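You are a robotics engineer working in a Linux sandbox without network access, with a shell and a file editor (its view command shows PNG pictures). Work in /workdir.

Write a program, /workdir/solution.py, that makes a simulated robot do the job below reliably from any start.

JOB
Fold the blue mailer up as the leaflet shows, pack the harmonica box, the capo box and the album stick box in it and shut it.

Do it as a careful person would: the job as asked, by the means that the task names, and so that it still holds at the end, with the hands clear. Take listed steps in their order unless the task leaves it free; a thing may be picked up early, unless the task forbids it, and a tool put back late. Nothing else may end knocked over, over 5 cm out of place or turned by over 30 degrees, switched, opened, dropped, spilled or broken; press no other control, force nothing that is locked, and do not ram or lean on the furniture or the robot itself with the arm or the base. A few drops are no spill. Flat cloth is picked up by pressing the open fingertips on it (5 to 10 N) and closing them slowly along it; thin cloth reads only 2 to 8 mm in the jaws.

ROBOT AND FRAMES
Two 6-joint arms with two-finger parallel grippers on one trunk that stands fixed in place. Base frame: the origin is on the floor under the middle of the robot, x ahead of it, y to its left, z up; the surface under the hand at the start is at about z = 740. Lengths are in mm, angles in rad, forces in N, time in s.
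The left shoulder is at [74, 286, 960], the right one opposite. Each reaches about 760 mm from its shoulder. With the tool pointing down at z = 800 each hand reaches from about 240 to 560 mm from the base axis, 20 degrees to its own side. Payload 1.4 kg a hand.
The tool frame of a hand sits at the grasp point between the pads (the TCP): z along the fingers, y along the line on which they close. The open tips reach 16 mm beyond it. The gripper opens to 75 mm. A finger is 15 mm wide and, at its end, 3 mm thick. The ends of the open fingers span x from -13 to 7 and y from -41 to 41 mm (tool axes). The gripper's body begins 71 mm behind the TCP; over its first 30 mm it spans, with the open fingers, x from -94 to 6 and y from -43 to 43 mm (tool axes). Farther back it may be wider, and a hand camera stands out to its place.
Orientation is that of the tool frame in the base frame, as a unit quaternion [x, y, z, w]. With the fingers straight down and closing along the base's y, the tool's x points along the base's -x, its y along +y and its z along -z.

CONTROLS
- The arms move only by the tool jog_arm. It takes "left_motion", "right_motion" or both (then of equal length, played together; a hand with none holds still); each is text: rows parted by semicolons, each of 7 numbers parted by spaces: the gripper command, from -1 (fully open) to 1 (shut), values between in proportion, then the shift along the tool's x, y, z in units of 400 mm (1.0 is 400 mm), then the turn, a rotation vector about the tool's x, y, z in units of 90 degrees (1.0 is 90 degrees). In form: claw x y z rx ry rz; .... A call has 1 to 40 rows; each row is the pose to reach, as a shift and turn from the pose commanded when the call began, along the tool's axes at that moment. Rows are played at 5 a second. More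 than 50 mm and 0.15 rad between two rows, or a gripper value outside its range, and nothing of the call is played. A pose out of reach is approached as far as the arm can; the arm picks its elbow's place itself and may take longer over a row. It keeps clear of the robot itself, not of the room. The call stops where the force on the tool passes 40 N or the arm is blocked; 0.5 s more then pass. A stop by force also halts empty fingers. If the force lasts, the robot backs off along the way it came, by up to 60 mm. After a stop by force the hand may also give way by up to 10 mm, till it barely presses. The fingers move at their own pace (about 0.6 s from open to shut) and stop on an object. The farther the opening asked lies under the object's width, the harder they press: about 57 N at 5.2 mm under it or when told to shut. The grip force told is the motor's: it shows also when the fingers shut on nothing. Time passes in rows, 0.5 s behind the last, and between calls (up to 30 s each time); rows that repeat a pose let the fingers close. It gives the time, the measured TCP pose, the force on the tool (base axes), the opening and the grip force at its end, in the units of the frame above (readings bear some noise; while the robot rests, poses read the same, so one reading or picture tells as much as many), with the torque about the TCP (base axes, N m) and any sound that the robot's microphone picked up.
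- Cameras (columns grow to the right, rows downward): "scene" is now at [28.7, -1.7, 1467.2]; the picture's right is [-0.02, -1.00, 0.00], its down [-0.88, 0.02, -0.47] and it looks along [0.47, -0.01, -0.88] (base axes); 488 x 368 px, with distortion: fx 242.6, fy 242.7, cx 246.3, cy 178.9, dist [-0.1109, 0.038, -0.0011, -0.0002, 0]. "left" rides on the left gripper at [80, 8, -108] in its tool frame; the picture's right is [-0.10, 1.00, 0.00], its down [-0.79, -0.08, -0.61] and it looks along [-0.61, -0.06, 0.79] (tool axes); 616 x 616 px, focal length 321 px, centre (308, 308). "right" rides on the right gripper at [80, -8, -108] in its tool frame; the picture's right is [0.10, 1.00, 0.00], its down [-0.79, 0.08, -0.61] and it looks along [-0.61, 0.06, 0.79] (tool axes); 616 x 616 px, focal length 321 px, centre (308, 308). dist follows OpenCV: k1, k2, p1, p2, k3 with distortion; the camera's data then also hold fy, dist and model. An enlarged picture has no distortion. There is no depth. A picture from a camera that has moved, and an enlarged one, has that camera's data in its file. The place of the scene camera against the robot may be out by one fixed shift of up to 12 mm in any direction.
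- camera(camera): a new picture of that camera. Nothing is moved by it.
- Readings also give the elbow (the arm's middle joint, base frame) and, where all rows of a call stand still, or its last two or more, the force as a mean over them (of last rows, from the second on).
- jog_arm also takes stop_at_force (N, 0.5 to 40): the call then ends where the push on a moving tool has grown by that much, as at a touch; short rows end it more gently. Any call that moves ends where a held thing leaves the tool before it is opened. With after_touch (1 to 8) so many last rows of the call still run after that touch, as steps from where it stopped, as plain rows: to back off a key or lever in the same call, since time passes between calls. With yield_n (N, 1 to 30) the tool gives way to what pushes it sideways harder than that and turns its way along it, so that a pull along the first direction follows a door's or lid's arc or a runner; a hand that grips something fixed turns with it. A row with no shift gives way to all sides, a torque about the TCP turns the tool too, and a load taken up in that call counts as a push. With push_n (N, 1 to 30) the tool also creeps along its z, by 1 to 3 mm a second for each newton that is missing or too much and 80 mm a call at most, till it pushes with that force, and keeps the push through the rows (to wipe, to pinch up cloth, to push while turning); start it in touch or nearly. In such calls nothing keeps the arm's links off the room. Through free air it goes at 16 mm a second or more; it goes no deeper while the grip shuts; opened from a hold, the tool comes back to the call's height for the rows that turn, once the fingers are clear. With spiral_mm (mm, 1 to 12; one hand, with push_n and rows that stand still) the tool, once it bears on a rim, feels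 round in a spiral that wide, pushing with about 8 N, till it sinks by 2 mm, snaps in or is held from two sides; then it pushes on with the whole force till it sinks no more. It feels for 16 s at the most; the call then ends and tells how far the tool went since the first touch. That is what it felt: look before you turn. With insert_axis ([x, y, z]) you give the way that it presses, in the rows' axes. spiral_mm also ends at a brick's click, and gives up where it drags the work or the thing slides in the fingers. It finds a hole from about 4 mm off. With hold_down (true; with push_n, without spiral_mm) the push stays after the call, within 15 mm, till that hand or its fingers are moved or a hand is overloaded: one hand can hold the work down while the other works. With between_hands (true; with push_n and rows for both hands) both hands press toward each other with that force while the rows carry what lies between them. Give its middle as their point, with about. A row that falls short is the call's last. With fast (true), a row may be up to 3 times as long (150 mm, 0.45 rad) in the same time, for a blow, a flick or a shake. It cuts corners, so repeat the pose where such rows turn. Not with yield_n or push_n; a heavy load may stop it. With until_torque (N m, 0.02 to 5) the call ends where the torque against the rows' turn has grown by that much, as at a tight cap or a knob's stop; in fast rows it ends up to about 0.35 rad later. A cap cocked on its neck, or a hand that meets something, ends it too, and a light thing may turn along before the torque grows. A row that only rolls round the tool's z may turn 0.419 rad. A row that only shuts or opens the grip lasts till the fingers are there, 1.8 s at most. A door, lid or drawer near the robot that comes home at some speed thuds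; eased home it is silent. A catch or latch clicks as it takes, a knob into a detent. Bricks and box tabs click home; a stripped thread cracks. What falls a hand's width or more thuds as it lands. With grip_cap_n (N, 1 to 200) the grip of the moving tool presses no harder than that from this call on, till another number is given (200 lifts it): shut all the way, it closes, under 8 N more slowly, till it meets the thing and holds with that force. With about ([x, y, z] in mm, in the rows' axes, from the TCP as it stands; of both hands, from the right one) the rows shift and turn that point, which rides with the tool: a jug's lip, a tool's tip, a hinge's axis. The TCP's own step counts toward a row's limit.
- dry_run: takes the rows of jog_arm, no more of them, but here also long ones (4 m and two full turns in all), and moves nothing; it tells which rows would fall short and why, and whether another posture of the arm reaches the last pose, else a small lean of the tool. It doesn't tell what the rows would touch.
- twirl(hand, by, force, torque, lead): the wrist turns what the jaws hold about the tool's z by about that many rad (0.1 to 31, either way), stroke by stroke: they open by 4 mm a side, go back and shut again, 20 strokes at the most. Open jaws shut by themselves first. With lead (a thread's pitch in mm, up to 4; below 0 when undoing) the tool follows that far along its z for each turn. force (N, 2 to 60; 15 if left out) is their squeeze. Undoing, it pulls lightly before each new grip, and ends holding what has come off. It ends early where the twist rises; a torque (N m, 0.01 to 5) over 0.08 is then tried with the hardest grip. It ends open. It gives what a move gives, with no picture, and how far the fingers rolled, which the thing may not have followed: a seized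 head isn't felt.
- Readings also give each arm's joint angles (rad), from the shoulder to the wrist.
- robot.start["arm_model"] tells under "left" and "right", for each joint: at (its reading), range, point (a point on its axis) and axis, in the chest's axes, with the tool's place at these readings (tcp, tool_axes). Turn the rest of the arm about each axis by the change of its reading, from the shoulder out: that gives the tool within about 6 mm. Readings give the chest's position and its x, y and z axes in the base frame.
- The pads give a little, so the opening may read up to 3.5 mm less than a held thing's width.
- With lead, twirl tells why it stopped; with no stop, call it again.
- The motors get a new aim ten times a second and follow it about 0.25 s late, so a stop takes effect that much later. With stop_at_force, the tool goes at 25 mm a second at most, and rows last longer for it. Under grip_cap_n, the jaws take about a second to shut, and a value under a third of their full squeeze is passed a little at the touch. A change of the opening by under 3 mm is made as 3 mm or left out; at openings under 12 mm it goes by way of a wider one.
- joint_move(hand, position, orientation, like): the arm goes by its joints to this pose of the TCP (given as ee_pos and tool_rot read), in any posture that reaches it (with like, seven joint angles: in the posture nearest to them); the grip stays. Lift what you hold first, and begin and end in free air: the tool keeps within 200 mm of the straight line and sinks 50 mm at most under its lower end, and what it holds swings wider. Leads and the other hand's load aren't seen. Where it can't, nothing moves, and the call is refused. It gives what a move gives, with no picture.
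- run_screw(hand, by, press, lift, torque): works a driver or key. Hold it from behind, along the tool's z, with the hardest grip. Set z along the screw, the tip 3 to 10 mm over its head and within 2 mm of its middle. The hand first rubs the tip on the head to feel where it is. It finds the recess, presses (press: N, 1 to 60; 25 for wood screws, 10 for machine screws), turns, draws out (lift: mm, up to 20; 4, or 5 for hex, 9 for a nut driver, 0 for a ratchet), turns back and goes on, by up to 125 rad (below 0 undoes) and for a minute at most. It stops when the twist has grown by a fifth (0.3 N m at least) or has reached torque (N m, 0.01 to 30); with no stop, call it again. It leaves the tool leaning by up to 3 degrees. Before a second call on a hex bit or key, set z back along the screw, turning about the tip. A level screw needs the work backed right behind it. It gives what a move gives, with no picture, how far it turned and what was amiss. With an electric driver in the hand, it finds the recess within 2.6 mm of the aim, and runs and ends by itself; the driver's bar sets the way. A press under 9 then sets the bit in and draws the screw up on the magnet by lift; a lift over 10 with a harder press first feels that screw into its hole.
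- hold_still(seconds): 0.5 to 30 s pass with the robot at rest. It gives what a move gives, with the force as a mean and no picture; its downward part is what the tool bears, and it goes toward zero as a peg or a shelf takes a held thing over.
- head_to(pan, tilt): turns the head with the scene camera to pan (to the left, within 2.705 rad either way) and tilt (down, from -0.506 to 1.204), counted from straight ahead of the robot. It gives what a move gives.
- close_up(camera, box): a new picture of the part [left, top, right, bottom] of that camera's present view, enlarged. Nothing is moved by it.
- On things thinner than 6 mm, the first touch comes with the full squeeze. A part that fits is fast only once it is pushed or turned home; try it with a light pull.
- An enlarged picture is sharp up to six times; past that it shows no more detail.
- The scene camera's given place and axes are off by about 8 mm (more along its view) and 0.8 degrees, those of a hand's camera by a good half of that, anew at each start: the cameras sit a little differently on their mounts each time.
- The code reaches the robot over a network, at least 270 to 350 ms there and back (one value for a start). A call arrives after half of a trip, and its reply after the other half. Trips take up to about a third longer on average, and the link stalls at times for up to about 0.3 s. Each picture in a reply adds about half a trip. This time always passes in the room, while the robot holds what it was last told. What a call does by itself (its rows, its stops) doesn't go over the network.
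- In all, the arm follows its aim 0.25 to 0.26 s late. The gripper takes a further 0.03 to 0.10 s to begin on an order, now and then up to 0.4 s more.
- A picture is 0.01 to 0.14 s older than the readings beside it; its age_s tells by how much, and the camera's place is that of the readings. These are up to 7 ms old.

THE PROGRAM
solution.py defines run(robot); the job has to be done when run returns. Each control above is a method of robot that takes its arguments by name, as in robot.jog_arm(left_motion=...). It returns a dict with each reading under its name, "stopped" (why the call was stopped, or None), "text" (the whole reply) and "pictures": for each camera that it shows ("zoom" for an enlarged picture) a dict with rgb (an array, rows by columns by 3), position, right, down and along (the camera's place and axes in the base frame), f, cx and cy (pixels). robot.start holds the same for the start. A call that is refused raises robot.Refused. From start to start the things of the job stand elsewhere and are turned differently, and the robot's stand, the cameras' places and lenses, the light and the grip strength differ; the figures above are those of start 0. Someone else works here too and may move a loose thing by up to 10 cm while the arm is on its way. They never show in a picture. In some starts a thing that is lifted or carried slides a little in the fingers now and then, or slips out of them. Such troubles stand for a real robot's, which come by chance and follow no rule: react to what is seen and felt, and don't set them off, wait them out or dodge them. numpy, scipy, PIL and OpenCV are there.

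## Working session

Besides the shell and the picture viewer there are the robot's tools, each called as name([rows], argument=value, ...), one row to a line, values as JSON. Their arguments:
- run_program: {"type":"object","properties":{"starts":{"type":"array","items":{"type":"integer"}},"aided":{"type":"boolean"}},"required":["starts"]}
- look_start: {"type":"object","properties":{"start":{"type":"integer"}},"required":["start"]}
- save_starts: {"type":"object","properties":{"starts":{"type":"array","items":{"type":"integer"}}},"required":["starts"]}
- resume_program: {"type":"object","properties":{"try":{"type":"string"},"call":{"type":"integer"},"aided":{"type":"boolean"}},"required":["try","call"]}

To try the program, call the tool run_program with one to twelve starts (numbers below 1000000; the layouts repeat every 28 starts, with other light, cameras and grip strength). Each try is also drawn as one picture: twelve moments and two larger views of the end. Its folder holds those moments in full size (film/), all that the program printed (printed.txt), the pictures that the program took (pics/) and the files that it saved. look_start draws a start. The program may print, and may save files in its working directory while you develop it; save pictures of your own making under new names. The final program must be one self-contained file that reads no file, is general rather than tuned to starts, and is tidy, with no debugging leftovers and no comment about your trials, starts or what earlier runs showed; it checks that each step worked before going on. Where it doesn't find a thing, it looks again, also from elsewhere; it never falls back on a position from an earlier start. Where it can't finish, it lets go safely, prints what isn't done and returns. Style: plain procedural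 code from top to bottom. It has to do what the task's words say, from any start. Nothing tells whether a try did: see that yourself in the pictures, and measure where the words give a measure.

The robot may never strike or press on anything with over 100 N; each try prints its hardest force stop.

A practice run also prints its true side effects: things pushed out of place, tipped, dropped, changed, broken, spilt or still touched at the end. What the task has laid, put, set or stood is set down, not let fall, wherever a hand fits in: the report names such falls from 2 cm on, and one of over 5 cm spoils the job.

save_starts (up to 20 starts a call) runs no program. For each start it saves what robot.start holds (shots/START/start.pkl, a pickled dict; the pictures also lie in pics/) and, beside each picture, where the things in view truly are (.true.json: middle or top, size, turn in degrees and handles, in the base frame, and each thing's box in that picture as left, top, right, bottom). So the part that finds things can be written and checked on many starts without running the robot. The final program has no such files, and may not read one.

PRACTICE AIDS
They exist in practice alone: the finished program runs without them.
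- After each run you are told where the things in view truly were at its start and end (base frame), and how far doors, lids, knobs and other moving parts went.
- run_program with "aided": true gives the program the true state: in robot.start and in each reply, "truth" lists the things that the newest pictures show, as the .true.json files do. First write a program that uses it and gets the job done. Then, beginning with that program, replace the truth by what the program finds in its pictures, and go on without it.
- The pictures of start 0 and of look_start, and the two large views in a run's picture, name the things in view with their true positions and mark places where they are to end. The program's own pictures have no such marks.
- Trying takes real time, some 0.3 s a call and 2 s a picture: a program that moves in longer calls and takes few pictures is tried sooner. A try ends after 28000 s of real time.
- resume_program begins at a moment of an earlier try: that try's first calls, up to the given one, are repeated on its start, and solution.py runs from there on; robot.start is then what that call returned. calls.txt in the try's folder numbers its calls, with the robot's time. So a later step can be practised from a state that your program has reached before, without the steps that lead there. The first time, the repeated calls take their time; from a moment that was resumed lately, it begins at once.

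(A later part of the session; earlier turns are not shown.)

```bash
cd /workdir && cat src/d_fold.py
```

```text
# ---------------------------------------------------------------- first bends

# Panels that get a first bend, so that a finger fits under them: free edge, way out, camera side, span, roll.
FLIPS = {
    "front": ((75, -131.8), -90, 180, 70, 43),
    "left inner": ((-253.3, 0), 180, -90, 68, 46),
    "left wing": ((-155, 198), 180, -90, 61, 46),
    "right inner": ((253.3, 0), 0, -90, 68, 46),
}
SLIDE_SPOTS = np.array([(u, v, CARD) for u, v in (
    (-160, -35), (-160, 35), (-70, 0), (0, 0), (70, 0), (160, -35), (160, 0), (160, 35), (-70, 100), (70, 100), (135, 95),
    (-65, 200), (65, 200))])


def rolled(name, pitch, angle, grip=0.0, newtons=0.0, shift=0.0):
    """One fingertip on a flat panel near its crease and the other at its free edge, rolled up about the first."""
    edge, out, camera, span, _ = FLIPS[name]
    outward = np.array([cos(out), sin(out), 0])
    middle = [*edge, CARD] + outward * (shift - span) + (outward * cos(angle) + UP * sin(angle)) * span / 2
    return at(middle, (camera, np.sign(sin(out - camera)) * angle, pitch), grip, force=-newtons * UP)


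def ways_to_loosen(poses, name):
    """For each hand and pitch, what a first bend leaves to spare at these poses."""
    span, top = FLIPS[name][3:]
    return {(hand, pitch): reach_to_spare(poses, **{hand: [
        raised(rolled(name, pitch, 0, span), 60), rolled(name, pitch, 0, span, 20), rolled(name, pitch, top, span, 20)]})
        for pitch in (0, 10, 20, 30) for hand in HANDS}


def loosen(name, shift):
    """Pinch a flat panel between its free edge and its face and roll the hand, so that it keeps a bend.

    The hand aims `shift` mm outward; gives the shift that the jaws' opening then calls for.
    """
    spares = ways_to_loosen(STATE["mailer"][None], name)
    hand, pitch = max(spares, key=lambda way: min(spares[way][0], 25) - 0.3 * way[1])
    _, out, camera, span, top = FLIPS[name]
    wide, tight, inward = min(span + 10, OPEN), span - 15.0, np.sign(sin(out - camera))
    STATE[hand]["presses with"] = TIP + [0, inward * span / 2, 0]
    bear_down(20, 60, **{hand: rolled(name, pitch, -3.2, wide, 0, shift)})
    angle = np.clip(-inward * np.degrees(pose(hand)[1][2, 1]) - 0.4, -3.2, -1.2)
    move(**{hand: rolled(name, pitch, angle, wide, 20, shift)}, rest=0)
    move(**{hand: (None, None, tight)}, rest=6, grip_cap_n=8)
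    short = span - opening(hand)
    if short < 6:
        for angle in (20, top):
            move(**{hand: rolled(name, pitch, angle, tight, 20, shift)}, step=2)
            if opening(hand) < span - 12:
                break
        angle = max(angle - 31, 0)
        move(**{hand: rolled(name, pitch, angle, tight, 20, shift)}, step=4)
        STATE["folds"][name] = 14
    move(**{hand: rolled(name, pitch, angle, wide, 0, shift)}, rest=4, grip_cap_n=200)
    STATE[hand]["presses with"] = TIP
    rise(hand, height=60)
    park(hand)
    return np.clip(shift + (2.5 if short > 9 else -0.7), -1, 4)


# ---------------------------------------------------------------- front and back walls

def under_wing(u, z, angle=0.0):
    """The left hand's lower finger under the lid's left wing, with the back wall at this angle."""
    push = (0.5, 0, min(angle, 30) / 20) if angle else (0, 0, 0)
    return swung(at((u, 199, z), (-90, 60, 12), 40, 1, push), "back", angle)


def behind_lid(angle, newtons=0.0, out=0.0):
    """The left hand's shut fingertips on the outside of the lid, with the back wall at this angle.

    They go down toward the lid's crease as the ears begin to rub, or the lid would bend instead.
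    """
    normal = np.array([0, -sin(angle), cos(angle)])
    lean = -90, np.interp(angle, [95, 150], [55, 45]), np.interp(angle, [55, 85, 150], [15, 0, -20])
    spot = arc("back", np.interp(angle, [60, 120], [-82, -45]) - out, np.interp(angle, [100, 135], [135, 90]), angle)
    return at(spot - 5 * normal, lean, force=newtons * normal)


def beside_lid(angle, grip=0.0):
    return at(arc("back", -185, 135, angle) + [0, 0, 25], (-90, 38, 12), grip, 1)


def on_floor():
    return at((35, 0, CARD), (225, -48, 0), force=-15 * UP)


def on_outer_wall():
    return at((148, -40, CARD), (-75, -42, 12), force=-20 * UP)


def spare_to_lift_back_wall(poses):
    return reach_to_spare(poses, right=[on_floor(), raised(on_floor(), 90)],
                          left=[under_wing(-180, 5), under_wing(-98, 2, 60), behind_lid(10, 0, 90), behind_lid(92)])


def lift_back_wall(top):
    """Lift the lid by its left wing and push on from behind, till the back wall keeps half its bend."""
    go_to(left=beside_lid(12, 40))
    bear_down(15, right=on_floor())
    if fold("back") < 15:
        feel_table("left", under_wing(-178, 7))
        move(left=[under_wing(-172, 5), under_wing(-122, 5)], step=12)
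        follow(2, left=[under_wing(np.interp(angle, [8, 24], [-116, -98]), 2, angle) for angle in np.linspace(8, 60, 7)])
        call("hold_still", seconds=3)
        move(left=[raised(under_wing(u, 2, angle), 0) for u, angle in ((-105, 45), (-115, 30), (-125, 22), (-195, 22))])
        STATE["folds"].update({"back": 24, "left wing": 23})
        look("back")
    if fold("back") > 15:
        push_back_wall(top, 3)
    rise("right", height=50)
    park(*HANDS)


def push_back_wall(top, seconds):
    """Come in behind the lid from the left, push the back wall to this angle and let it spring back."""
    start, rest = fold("back"), 0.66 * top - 9
    low = max(start - 14, 6)
    move(left=[behind_lid(low, 0, 90), behind_lid(low)], step=15)
    for most, angles in ((3, np.arange(start, min(top, 130) - 5, 12)),
                         (3 + 6 * (top > 130), [*np.arange(132, top - 2, 6), top, top])):
        follow(most, left=[behind_lid(angle, np.interp(angle, [start, start + 25, 120, 150], [0.5, 1.5, 2, 5]))
                           for angle in angles])
    call("hold_still", seconds=seconds)
    move(left=[*(behind_lid(angle, (angle - rest) / 30) for angle in np.linspace(top - 15, rest, 4)),
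               behind_lid(rest - 14), behind_lid(rest - 14, 0, 90), beside_lid(rest - 8)], step=15)
    STATE["folds"]["back"] = rest


def spare_for_back_wall(poses):
    return reach_to_spare(poses, right=[on_outer_wall()], left=[
        beside_lid(38), behind_lid(32, 0, 90), behind_lid(32), behind_lid(100), behind_lid(150, 5), behind_lid(76, 0, 90)])


def raise_back_wall(top):
    """Fold the back wall far over, so that it springs back to upright."""
    go_to(left=beside_lid(fold("back") - 8))
    bear_down(20, 70, right=on_outer_wall())
    push_back_wall(top, 8)
    rise("right", height=60)
    park(*HANDS)


def at_side(hand, u, z, tilt, pitch, grip, force=(0, 0, 0), v=12):
    """The outer finger at a side of the mailer."""
    return at((u, v, z), (-90, -tilt, pitch), grip, -1, force, SIDE_OF[hand])


def spare_for_inner_wall(poses, hand):
    return reach_to_spare(poses, **{hand: [at_side(hand, u, z, 52, 8, 40, v=-4) for u, z in ((275, 70), (262, 5), (235, 5))]})


def slip_under_inner_wall(hand, v):
    go_to(**{hand: at_side(hand, 275, 70, 52, 8, 40, v=v)})
    feel_table(hand, at_side(hand, 264, 8, 52, 8, 40, v=v))
    move(**{hand: [at_side(hand, u, 6, 52, 8, 40, v=v) for u in (258, 236)]}, step=10)


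def carry_by_side(goal):
    """Move the mailer by a loosened inner wall."""
    hand = max(HANDS, key=lambda h: min(spare_for_inner_wall(np.array([STATE["mailer"], goal]), h).min(), 10) + SIDE_OF[h])
    slip_under_inner_wall(hand, 0)
    move(**{hand: at((183.2 + 52 * cos(34), 0, 1.4 + 52 * sin(34)), (-90, -52, 8), 20, mirror=SIDE_OF[hand])})
    if pinch(hand, 20):
        carry(hand, goal)
    move(**{hand: (None, None, 30.0)}, rest=3, grip_cap_n=200)
    move(**{hand: [at_side(hand, 256, 44, 52, 8, 30, v=0), at_side(hand, 268, 80, 52, 8, 30, v=0)]})
    park(hand)


def under_front_wall(point, angle=0.0, newtons=0.0):
    return at(point, (-8, np.interp(angle, [50, 110], [30, 55]), 32), np.interp(angle, [60, 110], [45, 28]), 1,
              newtons * np.array([0, sin(angle), cos(angle)]))


def before_front_wall(angle, newtons=0.0, radius=None):
    """The right hand's lower finger on the outside of the front wall."""
    return under_front_wall(arc("front", 52, radius or np.interp(angle, [0, 30, 100], [63, 58, 54]), angle), angle, newtons)


def spare_for_front_wall(poses):
    left = [at(point, (180, 0, 28)) for point in ((-110, -50, 130), (-45, 18, CARD))]
    right = [at((72, -140, 100), (0, 10, 32), 45, 1), under_front_wall((52, -140, 5)),
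             before_front_wall(76, 0, 98), before_front_wall(140)]
    return reach_to_spare(poses, left=left, right=right)


def raise_front_wall(top):
    """With the left hand holding the floor down, fold the front wall far over."""
    lean, start = (180, -1, 28), fold("front")
    go_to(left=at((-110, -50, 130), lean))
    move(left=[at((-45, -25, 100), lean), at((-45, -25 if start < 35 else 0, 28), lean)], rest=0)
    bear_down(22, 24, left=at((-45, 18, CARD), lean))
    go_to(right=at((72, -140, 100), (0, 10, 32), 45, 1))
    if start < 35:
        feel_table("right", under_front_wall((52, -140, 7)))
        move(right=[under_front_wall((52, v, 8)) for v in (-136, -122)], step=8)
    else:
        move(right=[before_front_wall(start - 20, 0, 100), before_front_wall(start - 20)], step=15)
    angles = np.r_[np.arange(max(start - 2, 12), top - 4, 12), top, top]
    follow(right=[before_front_wall(angle, min((angle - start + 14) / 14, 4)) for angle in angles])
    call("hold_still", seconds=8)
    move(right=[before_front_wall(125, 2), before_front_wall(110, 1), before_front_wall(90), before_front_wall(76),
                before_front_wall(76, 0, 98), at((150, -100, 100), (0, 10, 40)), at((220, -80, 100), (0, 10, 40))])
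    move(left=[at(point, lean) for point in ((-45, 18, CARD), (-45, 0, 50), (-60, -20, 110), (-170, -50, 130))])
    park(*HANDS)
    STATE["folds"]["front"] = 82


# ---------------------------------------------------------------- holding the mailer by its front wall

def on_front_wall(hand, angle, radius, grip):
    return at(arc("front", -55, radius, angle), (180, angle - 90, 28), grip, mirror=-SIDE_OF[hand])


def spare_for_hold(poses, hand):
    return reach_to_spare(poses, **{hand: [on_front_wall(hand, 84, 135, 40), on_front_wall(hand, 91, 42, 0)]})


def press_down(hand, newtons=10):
    move(**{hand: (None, None, None, -newtons * UP)})


def take_hold(hand):
    """Grip the front wall, stand it upright and hold the mailer down by it."""
    for _ in range(3):
        look()
        angle = fold("front")
        go_to(**{hand: on_front_wall(hand, angle, 135, 40)})
        move(**{hand: on_front_wall(hand, angle, 100, 40)})
        settle(hand, within=2)
        move(**{hand: on_front_wall(hand, angle, 42, 40)}, step=20)
        settle(hand, within=1.5)
        if pinch(hand, 200):
            move(**{hand: on_front_wall(hand, 88, 42, 0)})
            STATE["folds"]["front"], STATE["holder"] = 88, hand
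            return press_down(hand)
        move(**{hand: on_front_wall(hand, angle, 135, 40)})
        park(hand)
    raise Trouble("the front wall could not be gripped")


def let_hold_go():
    hand = STATE.pop("holder", None)
    if hand:
        move(**{hand: (None, None, None, np.zeros(3))}, rest=0)
        move(**{hand: (None, None, 36.0)}, rest=3)
        move(**{hand: [on_front_wall(hand, 88, 105, 36), on_front_wall(hand, 80, 140, 36)]}, rest=0)
        park(hand)


def hold_with(hand, need, liked=None):
    """Have a hand hold the mailer, at a place that has the room needed for the next step."""
    if STATE.get("holder") != hand:
        let_hold_go()
        take_hold(hand)
        look()
    goal = choose_pose([need, lambda poses: spare_for_hold(poses, hand)], liked)[0]
    if (goal != STATE["mailer"]).any():
        carry(hand, goal)
        press_down(hand)
        look()


# ---------------------------------------------------------------- ears and sides

def on_ear(hand, end, angle, radius=46, newtons=0.0, lift=0):
    """The shut fingertips on the outside of an ear, near its foot so that its wall does not give way instead."""
    side, way, name = SIDE_OF[hand], -1 if end == "front" else 1, f"{hand} {end} ear"
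    lean = (-90, -np.interp(angle, [20, 90, 140], [45, 55, 54]),
            np.interp(angle, [0, 40, 90, 140], [20, 32, 39, 46] if way > 0 else [18, 22, 22, 18]))
    spot = [side * (100 + radius), way * 76, -np.interp(angle, [20, 90], [8, 3])]
    u, v, z = folded(name, spot, {**STATE["folds"], name: angle})
    return at((side * u, v, max(z, 10) + lift), lean, force=newtons * np.array([-sin(angle), -way * cos(angle), 0]), mirror=side)


def spare_for_ears(poses, hand):
    return reach_to_spare(poses, **{hand: [on_ear(hand, end, *stage) for end in ("front", "back")
                                           for stage in ((-8, 85, 0, 50), (-12, 60), (60,), (140,))]})


def fold_ear(hand, end, top):
    start = fold(f"{hand} {end} ear")
    go_to(**{hand: on_ear(hand, end, start - 8, 85, 0, 50)})
    move(**{hand: on_ear(hand, end, start - 10, 75, 0, 14)}, rest=0)
    if start < 30:
        feel_table(hand, on_ear(hand, end, start - 17, 48))
    else:
        move(**{hand: on_ear(hand, end, start - 17, 48)})
    angles = np.r_[np.arange(start + 5, top - 5, 14), top, top]
    follow(4, **{hand: [on_ear(hand, end, angle, 46, min((angle - start) / 10, 3)) for angle in angles]})
    call("hold_still", seconds=7)
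    move(**{hand: [*(on_ear(hand, end, *stage) for stage in ((110, 45, 2), (90,), (70,), (55, 52, 0, 10))),
                   at((190, 0, 70), (-90, -52, 20), mirror=SIDE_OF[hand])]})
    park(hand)
    STATE["folds"][f"{hand} {end} ear"] = 85


def behind_wing(u, angle, newtons=0.0):
    return at(folded("lid", (u, 196, -4), {"back": angle}), (-90, -55, 18), force=(0, -newtons, 0))


def right_back_wall():
    """Draw the back wall upright by the lid's right wing; handling leaves it leaning back."""
    start = min(fold("back"), 86) - 12
    go_to(right=behind_wing(215, 95))
    move(right=[behind_wing(195, start), behind_wing(132, start)])
    follow(3, right=[behind_wing(132, angle, newtons) for angle, newtons in ((start + 10, 0.2), (88, 0.4), (95, 0.6), (98, 0.6))])
    call("hold_still", seconds=4)
    move(right=behind_wing(132, 80), step=4)
    move(right=[behind_wing(132, 74), behind_wing(195, 74), behind_wing(205, 100)])
    park("right")
    STATE["folds"]["back"] = 87


def lifting_side(hand, angle, newtons=0.0):
    u, _, z = arc("right outer", 0, 131, angle)
    return at_side(hand, u, z, 52, np.interp(angle, [10, 70], [8, 35]), 40, newtons * np.array([-sin(angle), 0, cos(angle)]),
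                   np.interp(angle, [10, 70], [-8, -20]))


def spare_for_side(poses, hand):
    way = [lifting_side(hand, 56), lifting_side(hand, 108), at_side(hand, 215, 62, 55, 27, 55), at_side(hand, 106, 15, 0, 42, 14)]
    if hand == "right":
        way += [behind_wing(215, 95), behind_wing(195, 70), behind_wing(132, 70)]
    return np.minimum(spare_for_inner_wall(poses, hand), reach_to_spare(poses, **{hand: way}))


def raise_side(hand):
    """Lift a side by its inner wall till the outer wall has passed upright."""
    slip_under_inner_wall(hand, -8)
    move(**{hand: [lifting_side(hand, angle, min(angle / 30, 1.2)) for angle in (14, 28, 42, 56, 70, 84, 96, 108)]}, step=12)
    call("hold_still", seconds=3)
    move(**{hand: [*(lifting_side(hand, angle) for angle in (90, 70, 58)), at_side(hand, 215, 115, 52, 27, 40, v=-15),
                   at_side(hand, 250, 90, 55, 27, 55)]})
    park(hand)
    STATE["folds"][hand + " outer"] = 55


def insist(hand, waypoint, **options):
    """Make a move, and again if it is cut short."""
    return any(move(**{hand: waypoint}, **options) for _ in range(3))


def astride(hand, z, grip, newtons=0.0, tilt=0.0):
    """The jaws on both sides of a rolled wall and the palm on its top."""
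    return at((99.5, 12, z), (-90, tilt, 42), grip, 0, (-0.03 * newtons, 0.3 * newtons, -newtons), SIDE_OF[hand])


def press_home(hand):
    """Bear on the wall's top and close the jaws bit by bit, till its tabs stand over their slots and drop in.

    The palm eases off while the jaws are set, or the tabs would stick on the floor and then skip the slots.
    Rocking it in the end works tight tabs all the way down.
    """
    for eased in (15, 10, 20):
        for newtons in (14, 27):
            insist(hand, astride(hand, 16, 15, newtons), step=5, rest=12)
        for grip in np.arange(11.4, 8.3, -0.4):
            insist(hand, [astride(hand, 16, 15, eased), astride(hand, 16, grip, eased)], step=5, rest=3)
            insist(hand, astride(hand, 16, grip, 27), step=5, rest=8)
            if STATE["clicks"] >= 2:
                insist(hand, astride(hand, 16, 15, 27), step=5, rest=14)
                move(**{hand: [astride(hand, 16, 17, 30, tilt) for tilt in (3, -2, 3, 0)]}, step=5, rest=8)
                return


def roll_side(hand):
    """Roll the inner wall over between the jaws and press it home with the palm; True if its tabs click."""
    go_to(**{hand: at_side(hand, 250, 90, 55, 27, 55)})
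    move(**{hand: at_side(hand, 215, 62, 55, 27, 55)}, rest=0)
    move(**{hand: [at_side(hand, u, 62, 55, 30, 55, (-newtons, 0, 0))
                   for u, newtons in ((170, 0), (150, 1), (130, 1.5), (116, 2), (108, 2))]}, step=12)
    follow(4, **{hand: [at_side(hand, 107, z, tilt, pitch, grip, (-1.5, 0, -1)) for z, tilt, pitch, grip in (
        (60, 42, 33, 58), (56, 30, 36, 58), (48, 24, 40, 58), (38, 24, 42, 58), (30, 24, 42, 56))]})
    STATE["clicks"] = 0
    for z, tilt, grip in ((29, 20, 44), (28, 15, 34), (26, 11, 27), (24, 6, 19), (22, 1, 14)):
        insist(hand, at_side(hand, 106, z, tilt, 42, grip), rest=3, step=3)
    STATE[hand]["presses with"] = PALM
    insist(hand, astride(hand, 16, 15, 3), step=5)
    press_home(hand)
    insist(hand, astride(hand, 22, 18), rest=4, grip_cap_n=200)
    STATE[hand]["presses with"] = TIP
    move(**{hand: at_side(hand, 122, 30, 0, 42, 45)})
    rise(hand, height=70)
    move(**{hand: at_side(hand, 220, 110, 0, 25, 60)}, rest=0)
    park(hand)
    return STATE["clicks"] >= 2
```

```bash
cd /workdir && cat src/a_arm.py; cat dbg.py; cat build.py
```

```text
"""Fold the blue mailer, pack the three boxes and shut it.

Lengths are in mm and angles in degrees unless a name says otherwise.  The mailer's
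frame has its origin on the table under the middle of the floor panel, u to the
right along its long side, v toward its back wall and z up.
"""
import cv2
import numpy as np
from scipy.ndimage import map_coordinates
from scipy.optimize import least_squares
from scipy.spatial import cKDTree
from scipy.spatial.distance import cdist
from scipy.spatial.transform import Rotation

TABLE = 740.0
PLATE_FRONT, PLATE_TOP = 165.0, 866.0  # the robot's plate under its shoulders
HANDS = ("left", "right")
SIDE_OF = {"left": -1, "right": 1}
JOINTS = [0, 1, 3, 4, 5, 6]
OPEN = 75.0
TIP = np.array([1.0, 0.0, 16.0])
PALM = np.array([6.0, 0.0, -71.0])
WRIST = np.array([-44.1, 0.0, -166.3])
UP = np.array([0.0, 0.0, 1.0])
STIFFNESS = np.array([80.0, 80.0, 80.0, 12.0, 12.0, 12.0])  # N m per rad
SAG = np.array([0.0, 1.0, 2.1, 7.3, 14.0, 2.0]) / 1000  # rad per N m, beyond the readings
PLAY = np.array([7, 22, 13, 12, 12, 11]) / 1000  # rad by which friction holds each joint back
BACKLASH = np.array([2.9, 1.3, 0.4, 0.3, 0.3, 1.1]) / 1000  # rad
PARKED = np.array([-0.65, 0.15, 1.6, 1.3, 1.57, -0.5])
STATE = {}


class Trouble(Exception):
    """A step of the job could not be done."""


# ---------------------------------------------------------------- geometry

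def unit(v):
    v = np.asarray(v, float)
    return v / np.linalg.norm(v)


def spin(vector):
    """Rotation matrix of a rotation vector in radians."""
    return cv2.Rodrigues(np.asarray(vector, float))[0]


def spin_of(matrix):
    """Rotation vector of a rotation matrix."""
    return Rotation.from_matrix(matrix).as_rotvec()


def turn(axis, degrees):
    return spin(unit(axis) * np.radians(degrees))


def sin(degrees):
    return np.sin(np.radians(degrees))


def cos(degrees):
    return np.cos(np.radians(degrees))


def axes(pointing, closing):
    """Tool axes with the fingers along `pointing` and the jaws closing along `closing`."""
    z = unit(pointing)
    y = unit(np.asarray(closing, float) - z * np.dot(closing, z))
    return np.column_stack([np.cross(y, z), y, z])


# ---------------------------------------------------------------- the arms

def call(name, **arguments):
    reply = getattr(STATE["robot"], name)(**arguments)
    if "left_ee_pos" in reply:
        STATE["reading"] = reply
        STATE["clicks"] += sum(line.count("click") for line in reply["text"].splitlines() if line.startswith("heard"))
    return reply


def attempt(action):
    """Do something; gives what went wrong, or None."""
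    try:
        return action()
    except (Trouble, STATE["robot"].Refused) as trouble:
        return trouble


def motors(hand):
    return np.array(STATE["reading"][hand + "_joint angles"])[JOINTS]


def joints(hand):
    return motors(hand) - BACKLASH * STATE[hand]["way"]


def opening(hand):
    return STATE["reading"][hand + "_opening"]


def set_up_arm(hand, start):
    model = start["arm_model"][hand]
    chest = np.array(start["chest position"])
    axis = np.array(model["axis"])[JOINTS]
    arm = STATE[hand] = {
        "at": np.array(model["at"])[JOINTS],
        "range": np.array(model["range"])[JOINTS],
        "point": np.array(model["point"])[JOINTS] + chest,
        "axis": axis / np.linalg.norm(axis, axis=1)[:, None],
        "tcp": np.array(model["tcp"]) + chest,
        "tool": Rotation.from_matrix(np.array(model["tool_axes"]).T).as_matrix(),
        "errors": np.zeros(18),
        "usual": np.array([PLAY, np.zeros(6)]),
        "play": PLAY,
        "bias": np.zeros(6),
        "way": np.zeros(6),
        "grip": OPEN,
        "force": np.zeros(3),
        "lags": [],
        "presses with": TIP,
    }
    arm.update(goal=motors(hand), sent=motors(hand))


def chain(hand, q):
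    """Tool pose, joint points and joint axes as the motors' readings give them."""
    arm = STATE[hand]
    rotation, shift, points, directions = np.eye(3), np.zeros(3), [], []
    for point, axis, angle in zip(arm["point"], arm["axis"], q - arm["at"]):
        points.append(rotation @ point + shift)
        directions.append(rotation @ axis)
        step = spin(axis * angle)
        shift = shift + rotation @ (point - step @ point)
        rotation = rotation @ step
    return rotation @ arm["tcp"] + shift, rotation @ arm["tool"], np.array(points), np.array(directions)


def true_chain(hand, q, errors=None):
    """The same with the arm's sag and its calibrated joint offsets and mounting error."""
    errors = STATE[hand]["errors"] if errors is None else errors
    p, tool, points, directions = chain(hand, q + errors[:6])
    arms = 1.2 * (p + tool @ [-35, 0, -110] - points)  # kg mm about each joint
    arms[1:3] += 0.95 * points[3] + 0.45 * points[2] - 1.4 * points[1:3]
    arms[1] += 0.6 * (points[2] - points[1])
    sag = (SAG * 0.00981 * (arms[:, 0] * directions[:, 1] - arms[:, 1] * directions[:, 0]))[:, None] * directions
    p, tool = p + np.cross(sag, p - points).sum(0), spin(sag.sum(0)) @ tool
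    lean, foot = spin(errors[9:12]), points[0]
    return (lean @ (p - foot) + foot + errors[6:9], lean @ tool,
            (points - foot) @ lean.T + foot + errors[6:9], directions @ lean.T)


def pose(hand):
    """Where the tool is now."""
    return true_chain(hand, joints(hand))[:2]


def aim(hand):
    """Where the tool was last asked to be."""
    return true_chain(hand, STATE[hand]["goal"])[:2]


def rough_angles(hand, p, tool):
    """Joint angles for arrays of tool poses in closed form, and how many mm of reach they leave to spare."""
    arm, side = STATE[hand], SIDE_OF[hand]
    x, y, z = (p + tool @ WRIST - arm["errors"][6:9] - arm["point"][0]).T
    azimuth = np.arctan2(y, x)
    pitch, yaw, roll = (Rotation.from_rotvec(-azimuth[:, None] * UP) * Rotation.from_matrix(tool)).as_euler("YXZ").T
    pitch %= 2 * np.pi
    out, high = np.hypot(x, y) - 20 - 74 * np.sin(pitch), z - 41 - 74 * np.cos(pitch)
    span = np.hypot(out, high)
    bend = np.arccos(np.clip((span ** 2 - 264 ** 2 - 252.2 ** 2) / (2 * 264 * 252.2), -1, 0.99))
    shoulder = np.arctan2(out, high) - np.arctan2(252.2 * np.sin(bend), 264 + 252.2 * np.cos(bend))
    q = np.column_stack([side * azimuth, shoulder, bend + 0.24, pitch - shoulder - bend - 0.24,
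                         np.pi / 2 + side * yaw, side * roll]) - arm["errors"][:6]
    to_limits = np.minimum(q - arm["range"][:, 0], arm["range"][:, 1] - q).min(1)
    return q, np.minimum(514 - span, 150 * (to_limits - 0.04))


def solve(hand, p, tool, q=None, margin=0.04):
    """Joint angles for a tool pose, and by how many mm they miss it."""
    low, high = STATE[hand]["range"].T + [[margin], [-margin]]
    low[2] = 0.33
    q = np.clip(rough_angles(hand, p[None], tool[None])[0][0] if q is None else q, low, high)
    for _ in range(40):
        at, now, points, directions = true_chain(hand, q)
        miss = np.r_[p - at, 100 * spin_of(tool @ now.T)]
        if np.linalg.norm(miss) < 0.05:
            break
        jacobian = np.vstack([np.cross(directions, at - points).T, 100 * directions.T])
        step = np.linalg.solve(jacobian.T @ jacobian + 20 * np.eye(6), jacobian.T @ miss)
        free = ~(((q <= low) & (step < 0)) | ((q >= high) & (step > 0)))
        if not free.all():
            jacobian = jacobian * free
            step = np.linalg.solve(jacobian.T @ jacobian + 20 * np.eye(6), jacobian.T @ miss)
        if np.abs(step).max() < 1e-4:
            break
        q = np.clip(q + step * min(1, 0.4 / np.abs(step).max()), low, high)
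    return q, np.linalg.norm(miss)


def swing(hand, q):
    """Go by the joints; this also tells the robot's own aim afresh."""
    arm = STATE[hand]
    p, tool = chain(hand, q)[:2]
    call("joint_move", hand=hand, position=p.tolist(),
         orientation=Rotation.from_matrix(tool).as_quat().tolist(), like=np.insert(q, 2, 0).tolist())
    arm.update(goal=q.copy(), sent=q.copy(), way=np.zeros(6), force=np.zeros(3))


def take_up_aims(reply, moving):
    """After a call that was cut short, start afresh from where the arms are; a hand that held on presses again."""
    for hand in HANDS:
        if "commanded pose is now the measured one" in reply["text"]:
            STATE[hand].update(sent=motors(hand), way=np.zeros(6))
            if hand in moving:
                STATE[hand].update(goal=joints(hand), force=np.zeros(3))
        elif hand in moving:
            swing(hand, motors(hand))
    for hand in HANDS:
        arm = STATE[hand]
        if hand not in moving and arm["force"].any():
            play({hand: [(arm["goal"], arm["grip"], arm["force"])]})


def in_short_steps(aims):
    """Aims of (joint angles, opening) for one hand or both, with as many put between them as a row's limits need."""
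    aims = {hand: [(STATE[hand]["sent"], None), *part] for hand, part in aims.items()}
    rows = {hand: [] for hand in aims}
    for k in range(1, len(next(iter(aims.values())))):
        parts = 1
        for hand in aims:
            (p0, tool0), (p1, tool1) = (chain(hand, aims[hand][i][0])[:2] for i in (k - 1, k))
            need = max(np.linalg.norm(p1 - p0) / 44, np.linalg.norm(spin_of(tool0.T @ tool1)) / 0.135)
            parts = max(parts, int(np.ceil(need)))
        for hand in aims:
            (q0, _), (q1, grip) = aims[hand][k - 1:k + 1]
            rows[hand] += [(q0 + (q1 - q0) * (i + 1) / parts, grip) for i in range(parts)]
    return rows


def send(aims, **options):
    """Play aims of (joint angles, opening) for one hand or both; True if all were played."""
    rows = in_short_steps(aims)
    count = len(next(iter(rows.values())))
    for first in range(0, count, 40):
        motions = {}
        for hand, part in rows.items():
            p0, tool0 = chain(hand, STATE[hand]["sent"])[:2]
            lines = []
            for q, grip in part[first:first + 40]:
                p, tool = chain(hand, q)[:2]
                row = [1 - 2 * grip / OPEN, *(tool0.T @ (p - p0) / 400), *(spin_of(tool0.T @ tool) / (np.pi / 2))]
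                lines.append(" ".join("%.5f" % x for x in row))
            motions[hand + "_motion"] = ";".join(lines)
            STATE[hand].update(sent=q, grip=grip)
        reply = call("jog_arm", **motions, **options)
        if reply["stopped"] or "out of reach" in reply["text"]:
            take_up_aims(reply, rows)
            return False
    return True


def levers(hand, q):
    """How far the point that presses goes for each radian of each joint, and the joints' axes."""
    p, tool, points, directions = true_chain(hand, q)
    return np.cross(directions, p + tool @ STATE[hand]["presses with"] - points), directions


def strain(hand, q, force):
    """How far the joints' aims must lie beyond them for the fingertips to give this force.

    The force is cut down where the tool would trail its aim so far that the arm counts as blocked.
    """
    if not force.any():
        return np.zeros(6)
    lever, directions = levers(hand, q)
    give = lever @ force / 1000 / STIFFNESS
    trails = np.linalg.norm(give @ lever) - 2.2 * np.linalg.norm(force)
    return give * min(1, 0.27 / np.linalg.norm(give @ directions), 54 / max(trails, 1))


def play(paths, rest=2, **options):
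    """Follow paths of (joint angles, opening, force), leading each joint by its friction play."""
    aims = {hand: [] for hand in paths}
    for hand, path in paths.items():
        arm = STATE[hand]
        for q, grip, force in path:
            way = np.clip(arm["way"] + (q - arm["goal"]) / 0.002, -1, 1)
            led = q + strain(hand, q, force) + way * arm["play"] + arm["bias"]
            aims[hand].append((np.clip(led, arm["range"][:, 0] + 0.01, arm["range"][:, 1] - 0.01), grip))
            arm.update(goal=q, way=way, force=force)
    return send({hand: part + part[-1:] * rest for hand, part in aims.items()}, **options)


def move(left=None, right=None, step=35.0, rest=2, **options):
    """Go in straight lines through waypoints (place, axes, opening, force); None keeps a value."""
    ways = {hand: way if isinstance(way, list) else [way]
            for hand, way in zip(HANDS, (left, right)) if way is not None}
    last = {hand: (*aim(hand), STATE[hand]["grip"], STATE[hand]["force"]) for hand in ways}
    angles = {hand: STATE[hand]["goal"] for hand in ways}
    paths = {hand: [] for hand in ways}
    for k in range(max(len(way) for way in ways.values())):
        ahead, count = {}, 1
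        for hand, way in ways.items():
            given = (*way[min(k, len(way) - 1)], None, None, None)
            ahead[hand] = [old if new is None else new for old, new in zip(last[hand], given)]
            shift = np.linalg.norm(ahead[hand][0] - last[hand][0])
            twist = np.linalg.norm(spin_of(last[hand][1].T @ ahead[hand][1]))
            press = np.linalg.norm(ahead[hand][3] - last[hand][3])
            count = max(count, int(np.ceil(max(shift / step, twist / 0.115, press / 4) - 0.02)))
        for hand in ways:
            (p0, tool0, _, force0), (p1, tool1, grip, force1) = last[hand], ahead[hand]
            twist = spin_of(tool0.T @ tool1)
            for share in np.arange(1, count + 1) / count:
                angles[hand] = solve(hand, p0 + (p1 - p0) * share, tool0 @ spin(twist * share), angles[hand])[0]
                paths[hand].append((angles[hand], min(grip, OPEN), force0 + (force1 - force0) * share))
        last = ahead
    return play(paths, rest, **options)


def lack(hand):
    """How far the fingertips are short of their aim."""
    (p, tool), (p_aim, tool_aim) = pose(hand), aim(hand)
    return p_aim - p + (tool_aim - tool) @ TIP


def follow(most=8.0, level=False, **ways):
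    """Go through waypoints against a resistance, adding the force that it turns out to need.

    `most` limits that force; with `level` the push downward is left as it is given.
    """
    mask = np.array([1, 1, not level])
    extra = {hand: np.zeros(3) for hand in ways}
    for stage in zip(*ways.values()):
        if not move(**{hand: (*w[:3], w[3] + extra[hand]) for hand, w in zip(ways, stage)}, step=14, rest=1):
            return False
        for hand in ways:
            lever = levers(hand, STATE[hand]["goal"])[0]
            give = lever.T @ (lever / STIFFNESS[:, None]) / 1000
            extra[hand] += 0.7 * mask * np.linalg.solve(give + 0.5 * np.eye(3), mask * lack(hand))
            extra[hand] *= min(1, most / (np.linalg.norm(extra[hand]) + 1e-9))
    return True


def travel(left=None, right=None, rest=2):
    """Go by the joints to (joint angles, opening), both hands together."""
    goals = {hand: goal for hand, goal in zip(HANDS, (left, right)) if goal is not None}
    for hand in goals:
        STATE[hand]["play"], STATE[hand]["bias"] = STATE[hand]["usual"].copy()
    count = 1 + int(max(np.abs(q - STATE[hand]["goal"]).max() for hand, (q, _) in goals.items()) / 0.09)
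    return play({hand: [(STATE[hand]["goal"] + (q - STATE[hand]["goal"]) * (i + 1) / count, grip, np.zeros(3))
                        for i in range(count)] for hand, (q, grip) in goals.items()}, rest)


def settle(*hands, within=1.0, tries=3):
    """In free air, work off what the tools still lack of their aims, and lead the joints that much more from here on."""
    for tried in range(tries + 1):
        rows = {}
        for hand in hands:
            arm = STATE[hand]
            short = np.clip(arm["goal"] - joints(hand), -0.02, 0.02)
            arm["play"] = np.clip(arm["play"] + arm["way"] * short / 2, 0, 0.05)
            arm["bias"] = np.clip(arm["bias"] + np.abs(arm["way"]) * short / 2, -0.03, 0.03)
            if np.linalg.norm(lack(hand)) > within and tried < tries:
                arm["way"] = np.where(np.abs(short) > 0.0015, np.sign(short), arm["way"])
                led = arm["goal"] + arm["way"] * arm["play"] + arm["bias"]
                rows[hand] = [(np.clip(led, arm["range"][:, 0] + 0.01, arm["range"][:, 1] - 0.01), arm["grip"])] * 3
        if not rows:
            return
        send(rows)
        hands = list(rows)


def note_lag(hand):
    """Learn the joints' friction play from where a free move has come to rest."""
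    arm = STATE[hand]
    arm["lags"].append((arm["way"].copy(), arm["sent"] - joints(hand)))
    way, lag = (np.array(column) for column in zip(*arm["lags"]))
    for j in range(6):
        used = (np.abs(way[:, j]) > 0.99) & (np.abs(lag[:, j] - way[:, j] * PLAY[j]) < 0.02)
        rows = np.vstack([np.column_stack([way[used, j], np.ones(used.sum())]), [[0.5, 0], [0, 0.7]]])
        fit = np.linalg.lstsq(rows, np.r_[lag[used, j], 0.5 * PLAY[j], 0], rcond=None)[0]
        arm["usual"][:, j] = np.clip(fit, [0, -0.012], [0.04, 0.012])


# ======== practice only
import pickle, base64, zlib, traceback, time
np.set_printoptions(precision=1, suppress=True, linewidth=220)
DBG = {'n': 0, 'out': [], 'truth': {}, 'log': [], 'views': []}
_call = call
def say(*a):
    DBG['out'].append(f"[{DBG['n']}] " + ' '.join(('%.1f' % x if isinstance(x, (float, np.floating)) else str(x)) for x in a))
def call(name, **kw):
    r = _call(name, **kw); DBG['n'] += 1
    if r.get('truth'): DBG['truth'] = {t['name']: t for t in r['truth']}
    for l in r['text'].split('\n'):
        if not l.startswith(('left_', 'right_', 'chest', 'head', 'clock', 'taken', 'left joints', 'right joints','stops so far')) and name not in ('close_up', 'camera'): say('  >>', l[:200])
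    if r.get('stopped'): say('  >> STOP', r['stopped'])
    DBG['log'].append((DBG['n'], name, {h: (joints(h), STATE[h]['sent'], STATE[h]['goal'], opening(h)) for h in HANDS if h in STATE}, r.get('truth'), np.array(STATE.get('mailer',0)), {h: np.array(STATE['reading'].get(h+'_mean force',STATE['reading'][h+'_ft_force'])) for h in HANDS}))
    return r
_scene_view, _hand_view = scene_view, hand_view
def keep(v):
    ok, b = cv2.imencode('.png', v['rgb'])
    DBG['views'].append(dict({k: x for k, x in v.items() if k != 'rgb'}, png=b, n=DBG['n'], truth=dict(DBG['truth']), mailer=np.array(STATE.get('mailer', 0)), folds=dict(STATE.get('folds', {})), arms={h: (true_chain(h, joints(h)), opening(h)) for h in HANDS}))
    return v
def scene_view(points): return keep(_scene_view(points))
_solve = solve
def solve(hand, p, tool, q=None, margin=0.04):
    r = _solve(hand, p, tool, q, margin)
    if q is not None: STATE['miss'] = max(STATE.get('miss', 0), r[1])
    return r
def hand_view(hand): return keep(_hand_view(hand))
def local(p):
    x, y, yaw = STATE['mailer']; return (np.asarray(p, float) - [x, y, TABLE]) @ turn(UP, yaw)
def true_mailer():
    T = DBG['truth']
    if 'blue mailer' not in T: return None
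    b = T['blue mailer']; m = np.array([b['centre'][0], b['centre'][1], b['yaw']])
    if 'true0' not in STATE: STATE['true0'] = (m, np.array(STATE['mailer']))
    t0, m0 = STATE['true0']
    d = turn(UP, m0[2] - t0[2])[:2, :2] @ (m[:2] - t0[:2])
    return np.r_[m0[:2] + d, m0[2] + m[2] - t0[2]]
def ang(only=None):
    T = DBG['truth']; s = ' '.join(f"{k}={t['now']:.0f}" for k, t in sorted((''.join(w[0] for w in n[12:].split()), t) for n, t in T.items() if 'now' in t) if abs(t['now']) > 0.5 and (only is None or k in only))
    m = true_mailer()
    if m is not None:
        b = T['blue mailer']; d = np.r_[local([m[0], m[1], 0])[:2], m[2] - STATE['mailer'][2]]
        if np.abs(d).max() > 1.4 or b['tilt']: s += f" | off {d.round().astype(int)} tilt {b['tilt']} z{b['centre'][2]:.0f}"
    return s
def tip(h):
    p, R = pose(h); return local(p + R @ TIP)
def rp(h, *tag):
    p, R = pose(h); pa, Ra = aim(h); r = STATE['reading']
    F = np.array(r.get(h + '_mean force', r[h + '_ft_force'])) @ turn(UP, STATE['mailer'][2])
    m = STATE.pop('miss', 0)
    say(*tag, h[0], 'tip', tip(h), 'err', local(p + R @ TIP) - local(pa + Ra @ TIP), 'F', F.round().astype(int), f"op {opening(h):.0f}", ('MISS %.0f' % m) if m > 1 else '', '|', ang())
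def mark(name):
    st = {k: v for k, v in STATE.items() if k not in ('robot', 'reading')}
    st['scene'] = {k: v for k, v in st['scene'].items() if k != 'rgb'}
    st['behind'] = {k: v for k, v in st['behind'].items() if k != 'rgb'}
    pickle.dump((DBG['n'], st), open(f'mark_{name}.pkl', 'wb')); say('MARK', name)
def snap(u=0, v=0, z=30, r=130):
    return scene_view(place([[u + a * r, v + b * r * .7, z] for a in (-1, 1) for b in (-1, 1)]))
def run(robot):
    try:
        if RESUME:
            DBG['n'], st = pickle.loads(zlib.decompress(base64.b64decode(RESUME)))
            STATE.clear(); STATE.update(st); STATE.update(robot=robot, reading=robot.start)
            for h in HANDS: STATE[h].setdefault('usual',np.array([STATE[h]['play'],STATE[h]['bias']])); STATE[h].setdefault('presses with',TIP)
            STATE.setdefault('gaze',GAZES[0]); STATE.setdefault('scene size',STATE.get('scene_size'))
            if not isinstance(STATE['behind'],dict): STATE['behind']=dict(STATE['scene'],blue=STATE['behind'])
            call('hold_still', seconds=0.5)
        else:
            begin(robot)
        experiment()
    except BaseException:
        say(traceback.format_exc()); print(traceback.format_exc()[-600:])
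    finally:
        open('out.txt', 'w').write('\n'.join(DBG['out']) + '\n')
        pickle.dump((DBG['log'], DBG['views']), open('log.pkl', 'wb'))
def ftip(h,f):
    p,R=pose(h); return local(p+R@(TIP+[0,f*(opening(h)/2+1),0]))
def upd():
    m=true_mailer()
    if m is not None: STATE['mailer']=m
def now(n): return DBG['truth'].get('blue mailer '+n,{}).get('now',-99)
_rise=rise
def rise(*hands,**k):
    if STATE.get('verbose'):
        for h in hands: rp(h,'before rise')
    _rise(*hands,**k)

_lack=lack
def lack(h):
    l=_lack(h)
    if STATE.get('verbose'):
        say('   ',h[0],'tip',tip(h).round().astype(int),'lack',(l@turn(UP,STATE['mailer'][2])).round().astype(int),'ff',STATE[h]['force']@turn(UP,STATE['mailer'][2]),'op %.0f'%opening(h),ang(STATE['verbose']) if h==STATE.get('vh',h) else '')
    return l
FN={'front wall':'front','back wall':'back','lid':'lid','tuck flap':'flap'}
for _s in ('left','right'):
    FN.update({f'{_s} front ear':f'{_s} front ear',f'{_s} back ear':f'{_s} back ear',f'{_s} outer wall':f'{_s} outer',f'{_s} wall top':f'{_s} top',f'{_s} inner wall':f'{_s} inner',f'{_s} lid wing':f'{_s} wing'})
_call2=call
def call(name,**kw):
    r=_call2(name,**kw)
    for t in r.get('truth') or []:
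        if 'now' in t and t['name'][12:] in FN: STATE.setdefault('seen',{})[FN[t['name'][12:]]]=t['now']
    return r
def upd():
    m=true_mailer()
    if m is not None: STATE['mailer']=m
    STATE['folds']=dict(STATE.get('seen',{}))
def need(ok,what):
    if not ok: raise Trouble(what)
def ang(only=None):
    T = DBG['truth']; s = ' '.join(f"{k}={t['now']:.0f}" for k, t in sorted((''.join(w[0] for w in n[12:].split()), t) for n, t in T.items() if 'now' in t) if (abs(t['now']) > 2.5 if only is None else k in only))
    m = true_mailer()
    if m is not None:
        b = T['blue mailer']; d = np.r_[local([m[0], m[1], 0])[:2], m[2] - STATE['mailer'][2]]
        if np.abs(d).max() > 1.9 or b['tilt']: s += f" | off {d.round().astype(int)} tilt {b['tilt']}"
    return s

_look,_fit=look,fit_mailer
def short(n): return ''.join(w[0] for w in n.split()) if ' ' in n else n
def fit_mailer(view,ranges,slack):
    q=_fit(view,ranges,slack); m=true_mailer(); seen=STATE.get('seen',{})
    DBG['views'][-1].update(ranges=ranges,fit=(np.array(STATE['mailer']),dict(STATE['folds']),q),seen=dict(seen),true=m,joints2={h:joints(h) for h in HANDS})
    M=STATE['mailer']
    say('look q=%.1f (%.0f,%.0f,%.0f)'%(q,M[0],M[1],M[2]+90),'err',(M-m) if m is not None else '?',' '.join('%s=%.0f%+.0f'%(short(k),seen.get(k,0),fold(k)-seen.get(k,0)) for k in ranges))
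    return q
def traced(name,marks=False):
    f=globals()[name]
    def g(*a,**k):
        if marks: mark(f"{name}_{DBG['n']}")
        say('==',name,*[x for x in a if not callable(x) and not isinstance(x,dict) and np.size(x)<4],'t=%.0f'%STATE['reading']['clock'])
        r=f(*a,**k); m=STATE.pop('miss',0)
        say('  end',name,fold('lid') if name=='see_lid' else '',r if isinstance(r,(bool,float,list,np.floating,np.bool_)) else '','MISS %.0f'%m if m>2 else '',ang()); return r
    globals()[name]=g
for _n in ('slide_flat','loosen','lift_back_wall','raise_back_wall','carry_by_side','raise_front_wall','take_hold','fold_ear','right_back_wall','raise_side','roll_side','carry','fold_wing','fold_flap','shut_lid','pick_box','place_box','flatten_wing','sight_box','unpacked','see_lid'):
    if _n in globals(): traced(_n)

def boxes():
    out=[]
    for n in SIZES:
        t=DBG['truth'].get(n+' box')
        if t:
            c=np.array(t['centre'],float)
            if 'true0' in STATE:
                t0,m0=STATE['true0']; c[:2]=m0[:2]+turn(UP,m0[2]-t0[2])[:2,:2]@(c[:2]-t0[:2]); y=t['yaw']+m0[2]-t0[2]
            else: y=t['yaw']
            out.append(f"{n[:4]} {local(c).round().astype(int)} y{(y-STATE['mailer'][2]+90)%180-90:.0f} t{t['tilt']}")
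    return ' | '.join(out)
_see=see_in_jaws
def see_in_jaws(name,box):
    b=box['held'].copy(); _see(name,box); say('held',b,'->',box['held'],'op',opening('right'),boxes())
_place=place_box
def place_box(name,box):
    _place(name,box); say('placed',boxes())
_sight=sight_box
def sight_box(name,box):
    r=_sight(name,box); say('sighted',r and local(r[0]['middle']),r and (r[0]['heading']-STATE['mailer'][2]+90)%180-90,boxes()); return r
import sys,glob,pickle,zlib,base64
src=''.join(open(f).read() for f in sorted(glob.glob('/workdir/src/*.py')))
if len(sys.argv)>1 and sys.argv[1]!='final':
    res='None'
    if len(sys.argv)>2:
        d=sorted(glob.glob(f'/workdir/runs/{sys.argv[2]}*'),key=len)[0]
        b=open(f'{d}/mark_{sys.argv[3]}.pkl','rb').read()
        res=repr(base64.b64encode(zlib.compress(b)).decode()); print('try',d.split('/')[-1],'call',pickle.loads(b)[0])
    src+=open('/workdir/dbg.py').read()+f'RESUME={res}\n'+open(sys.argv[1]).read()
open('/workdir/solution.py','w').write(src)
compile(src,'solution.py','exec')
```

```bash
cd /workdir && for s in 137 115 117 151; do echo == $s; cat runs/074_start$s/printed.txt; wc -l runs/074_start$s/calls.txt; ls runs/074_start$s/pics/*.png | xargs -n1 basename | tr '\n' ' ' | sed 's/.png//g'; echo; done; head -5 runs/074_start137/calls.txt; cat mont.py
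```

```text
== 137
Stopped: the mailer is not seen as it should be. Not done: raising the front and back walls, folding the left ears in, folding the right ears in, locking the right side, locking the left side, packing the boxes, folding the lid's wings, shutting the lid.
423 runs/074_start137/calls.txt
000_left 000_right 000_scene 003_scene 004_zoom 007_right 009_right 012_right 016_right 019_right 025_right 027_right 033_left 036_left 039_left 042_left 045_left 047_left 050_left 052_left 055_left 057_left 061_zoom 082_zoom 099_zoom 115_zoom 134_zoom 155_zoom 156_zoom 175_zoom 198_zoom 199_zoom 219_zoom 236_zoom 255_zoom 274_zoom 275_zoom 291_zoom 305_zoom 330_zoom 345_zoom 364_zoom 365_zoom 367_scene 368_zoom 370_scene 371_zoom 373_scene 374_zoom 375_zoom 377_scene 378_zoom 380_scene 381_zoom 383_scene 413_zoom 414_zoom 416_scene 417_zoom 419_scene 420_zoom 422_scene 423_zoom 424_zoom 426_scene 427_zoom 429_scene 430_zoom 432_scene 449_zoom 450_zoom 452_scene 453_zoom 455_scene 456_zoom 458_scene 459_zoom 460_zoom 462_scene 463_zoom 465_scene 466_zoom 468_scene 
== 115
Stopped: a place is out of the right hand's reach. Not done: packing the boxes, folding the lid's wings, shutting the lid.
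808 runs/074_start115/calls.txt
000_left 000_right 000_scene 003_scene 004_zoom 007_right 010_right 012_right 015_right 019_right 022_right 025_right 027_right 030_right 032_right 038_left 041_left 044_left 047_left 050_left 052_left 055_left 057_left 060_left 062_left 066_zoom 085_zoom 102_zoom 119_zoom 138_zoom 158_zoom 176_zoom 194_zoom 219_zoom 234_zoom 250_zoom 251_zoom 252_zoom 253_zoom 271_zoom 287_zoom 308_zoom 323_zoom 341_zoom 358_zoom 385_zoom 418_zoom 419_zoom 432_zoom 438_zoom 463_zoom 484_zoom 490_zoom 501_zoom 505_zoom 530_zoom 553_zoom 559_zoom 582_zoom 660_zoom 674_zoom 680_zoom 691_zoom 701_zoom 743_zoom 744_zoom 749_zoom 750_zoom 751_zoom 753_right 756_right 767_zoom 769_right 784_zoom 785_zoom 786_zoom 787_zoom 788_zoom 802_zoom 810_zoom 816_zoom 819_right 822_right 832_zoom 834_right 850_zoom 851_zoom 852_zoom 853_zoom 854_zoom 855_zoom 856_zoom 858_zoom 859_zoom 860_zoom 861_zoom 862_zoom 863_zoom 864_zoom 865_zoom 866_zoom 867_zoom 868_zoom 869_zoom 870_zoom 871_zoom 872_zoom 
== 117
Stopped: the back fold does not stay. Not done: raising the front and back walls, folding the left ears in, folding the right ears in, locking the right side, locking the left side, packing the boxes, folding the lid's wings, shutting the lid.
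580 runs/074_start117/calls.txt
000_left 000_right 000_scene 003_scene 004_zoom 007_right 009_right 012_right 015_right 018_right 021_right 023_right 027_right 029_right 032_right 037_left 040_left 042_left 045_left 049_left 052_left 054_left 057_left 059_left 062_left 066_zoom 088_zoom 108_zoom 134_zoom 135_zoom 150_zoom 170_zoom 189_zoom 205_zoom 221_zoom 237_zoom 258_zoom 285_zoom 289_zoom 290_zoom 304_zoom 332_zoom 335_zoom 336_zoom 348_zoom 375_zoom 378_zoom 379_zoom 380_zoom 395_zoom 421_zoom 424_zoom 425_zoom 440_zoom 463_zoom 466_zoom 467_zoom 482_zoom 507_zoom 510_zoom 511_zoom 512_zoom 524_zoom 549_zoom 552_zoom 553_zoom 568_zoom 591_zoom 594_zoom 595_zoom 608_zoom 633_zoom 636_zoom 637_zoom 
== 151
Stopped: a place is out of the right hand's reach. Not done: locking the left side, packing the boxes, folding the lid's wings, shutting the lid.
544 runs/074_start151/calls.txt
000_left 000_right 000_scene 003_scene 004_zoom 007_right 010_right 012_right 015_right 018_right 021_right 023_right 026_right 029_right 032_right 037_left 040_left 043_left 046_left 049_left 052_left 054_left 057_left 059_left 062_left 065_zoom 085_zoom 104_zoom 120_zoom 142_zoom 161_zoom 175_zoom 193_zoom 218_zoom 233_zoom 255_zoom 273_zoom 304_zoom 324_zoom 361_zoom 362_zoom 374_zoom 381_zoom 406_zoom 430_zoom 435_zoom 449_zoom 457_zoom 482_zoom 507_zoom 514_zoom 536_zoom 593_zoom 594_zoom 595_zoom 596_zoom 597_zoom 598_zoom 
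1 1.4 s joint_move
2 3.4 s joint_move
3 3.7 s camera
4 4.9 s close_up
5 11.7 s jog_arm
import sys,glob,numpy as np,cv2,os
# usage: mont.py run cols [scale] nums...
run=sys.argv[1]
run=sorted(glob.glob('runs/*'))[-1] if run=='last' else sorted(glob.glob(f'runs/{run}*'),key=len)[0]
cols=int(sys.argv[2]); sc=float(sys.argv[3])
fs=sorted(glob.glob(run+'/pics/*.png'))
sel=sys.argv[4:]
if sel:
    out=[]
    for s in sel:
        a,b=(s.split('-')+[s])[:2] if '-' in s else (s,s)
        out+=[f for f in fs if int(a)<=int(os.path.basename(f).split('_')[0])<=int(b)]
    fs=out
else: fs=[f for f in fs if not os.path.basename(f).startswith('000')]
L=[]
for f in fs:
    im=cv2.imread(f); 
    im=(255*(im/255.)**0.7).astype(np.uint8)
    k=sc*488/im.shape[1]; im=cv2.resize(im,None,fx=k,fy=k,interpolation=cv2.INTER_AREA if k<1 else cv2.INTER_CUBIC)
    cv2.putText(im,os.path.basename(f)[:-4],(3,14),0,0.5,(0,255,255),1); L.append(im)
rows=[]
for i in range(0,len(L),cols):
    r=L[i:i+cols]; H=max(x.shape[0] for x in r); Wd=L[0].shape[1]
    r=[cv2.copyMakeBorder(x[:,:Wd],0,H-x.shape[0],0,max(0,Wd-x.shape[1]),0) for x in r]+[np.zeros((H,Wd,3),np.uint8)]*(cols-len(r))
    rows.append(np.hstack(r))
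cv2.imwrite('tmp/m.png',np.vstack(rows)); print(run,len(L))
```

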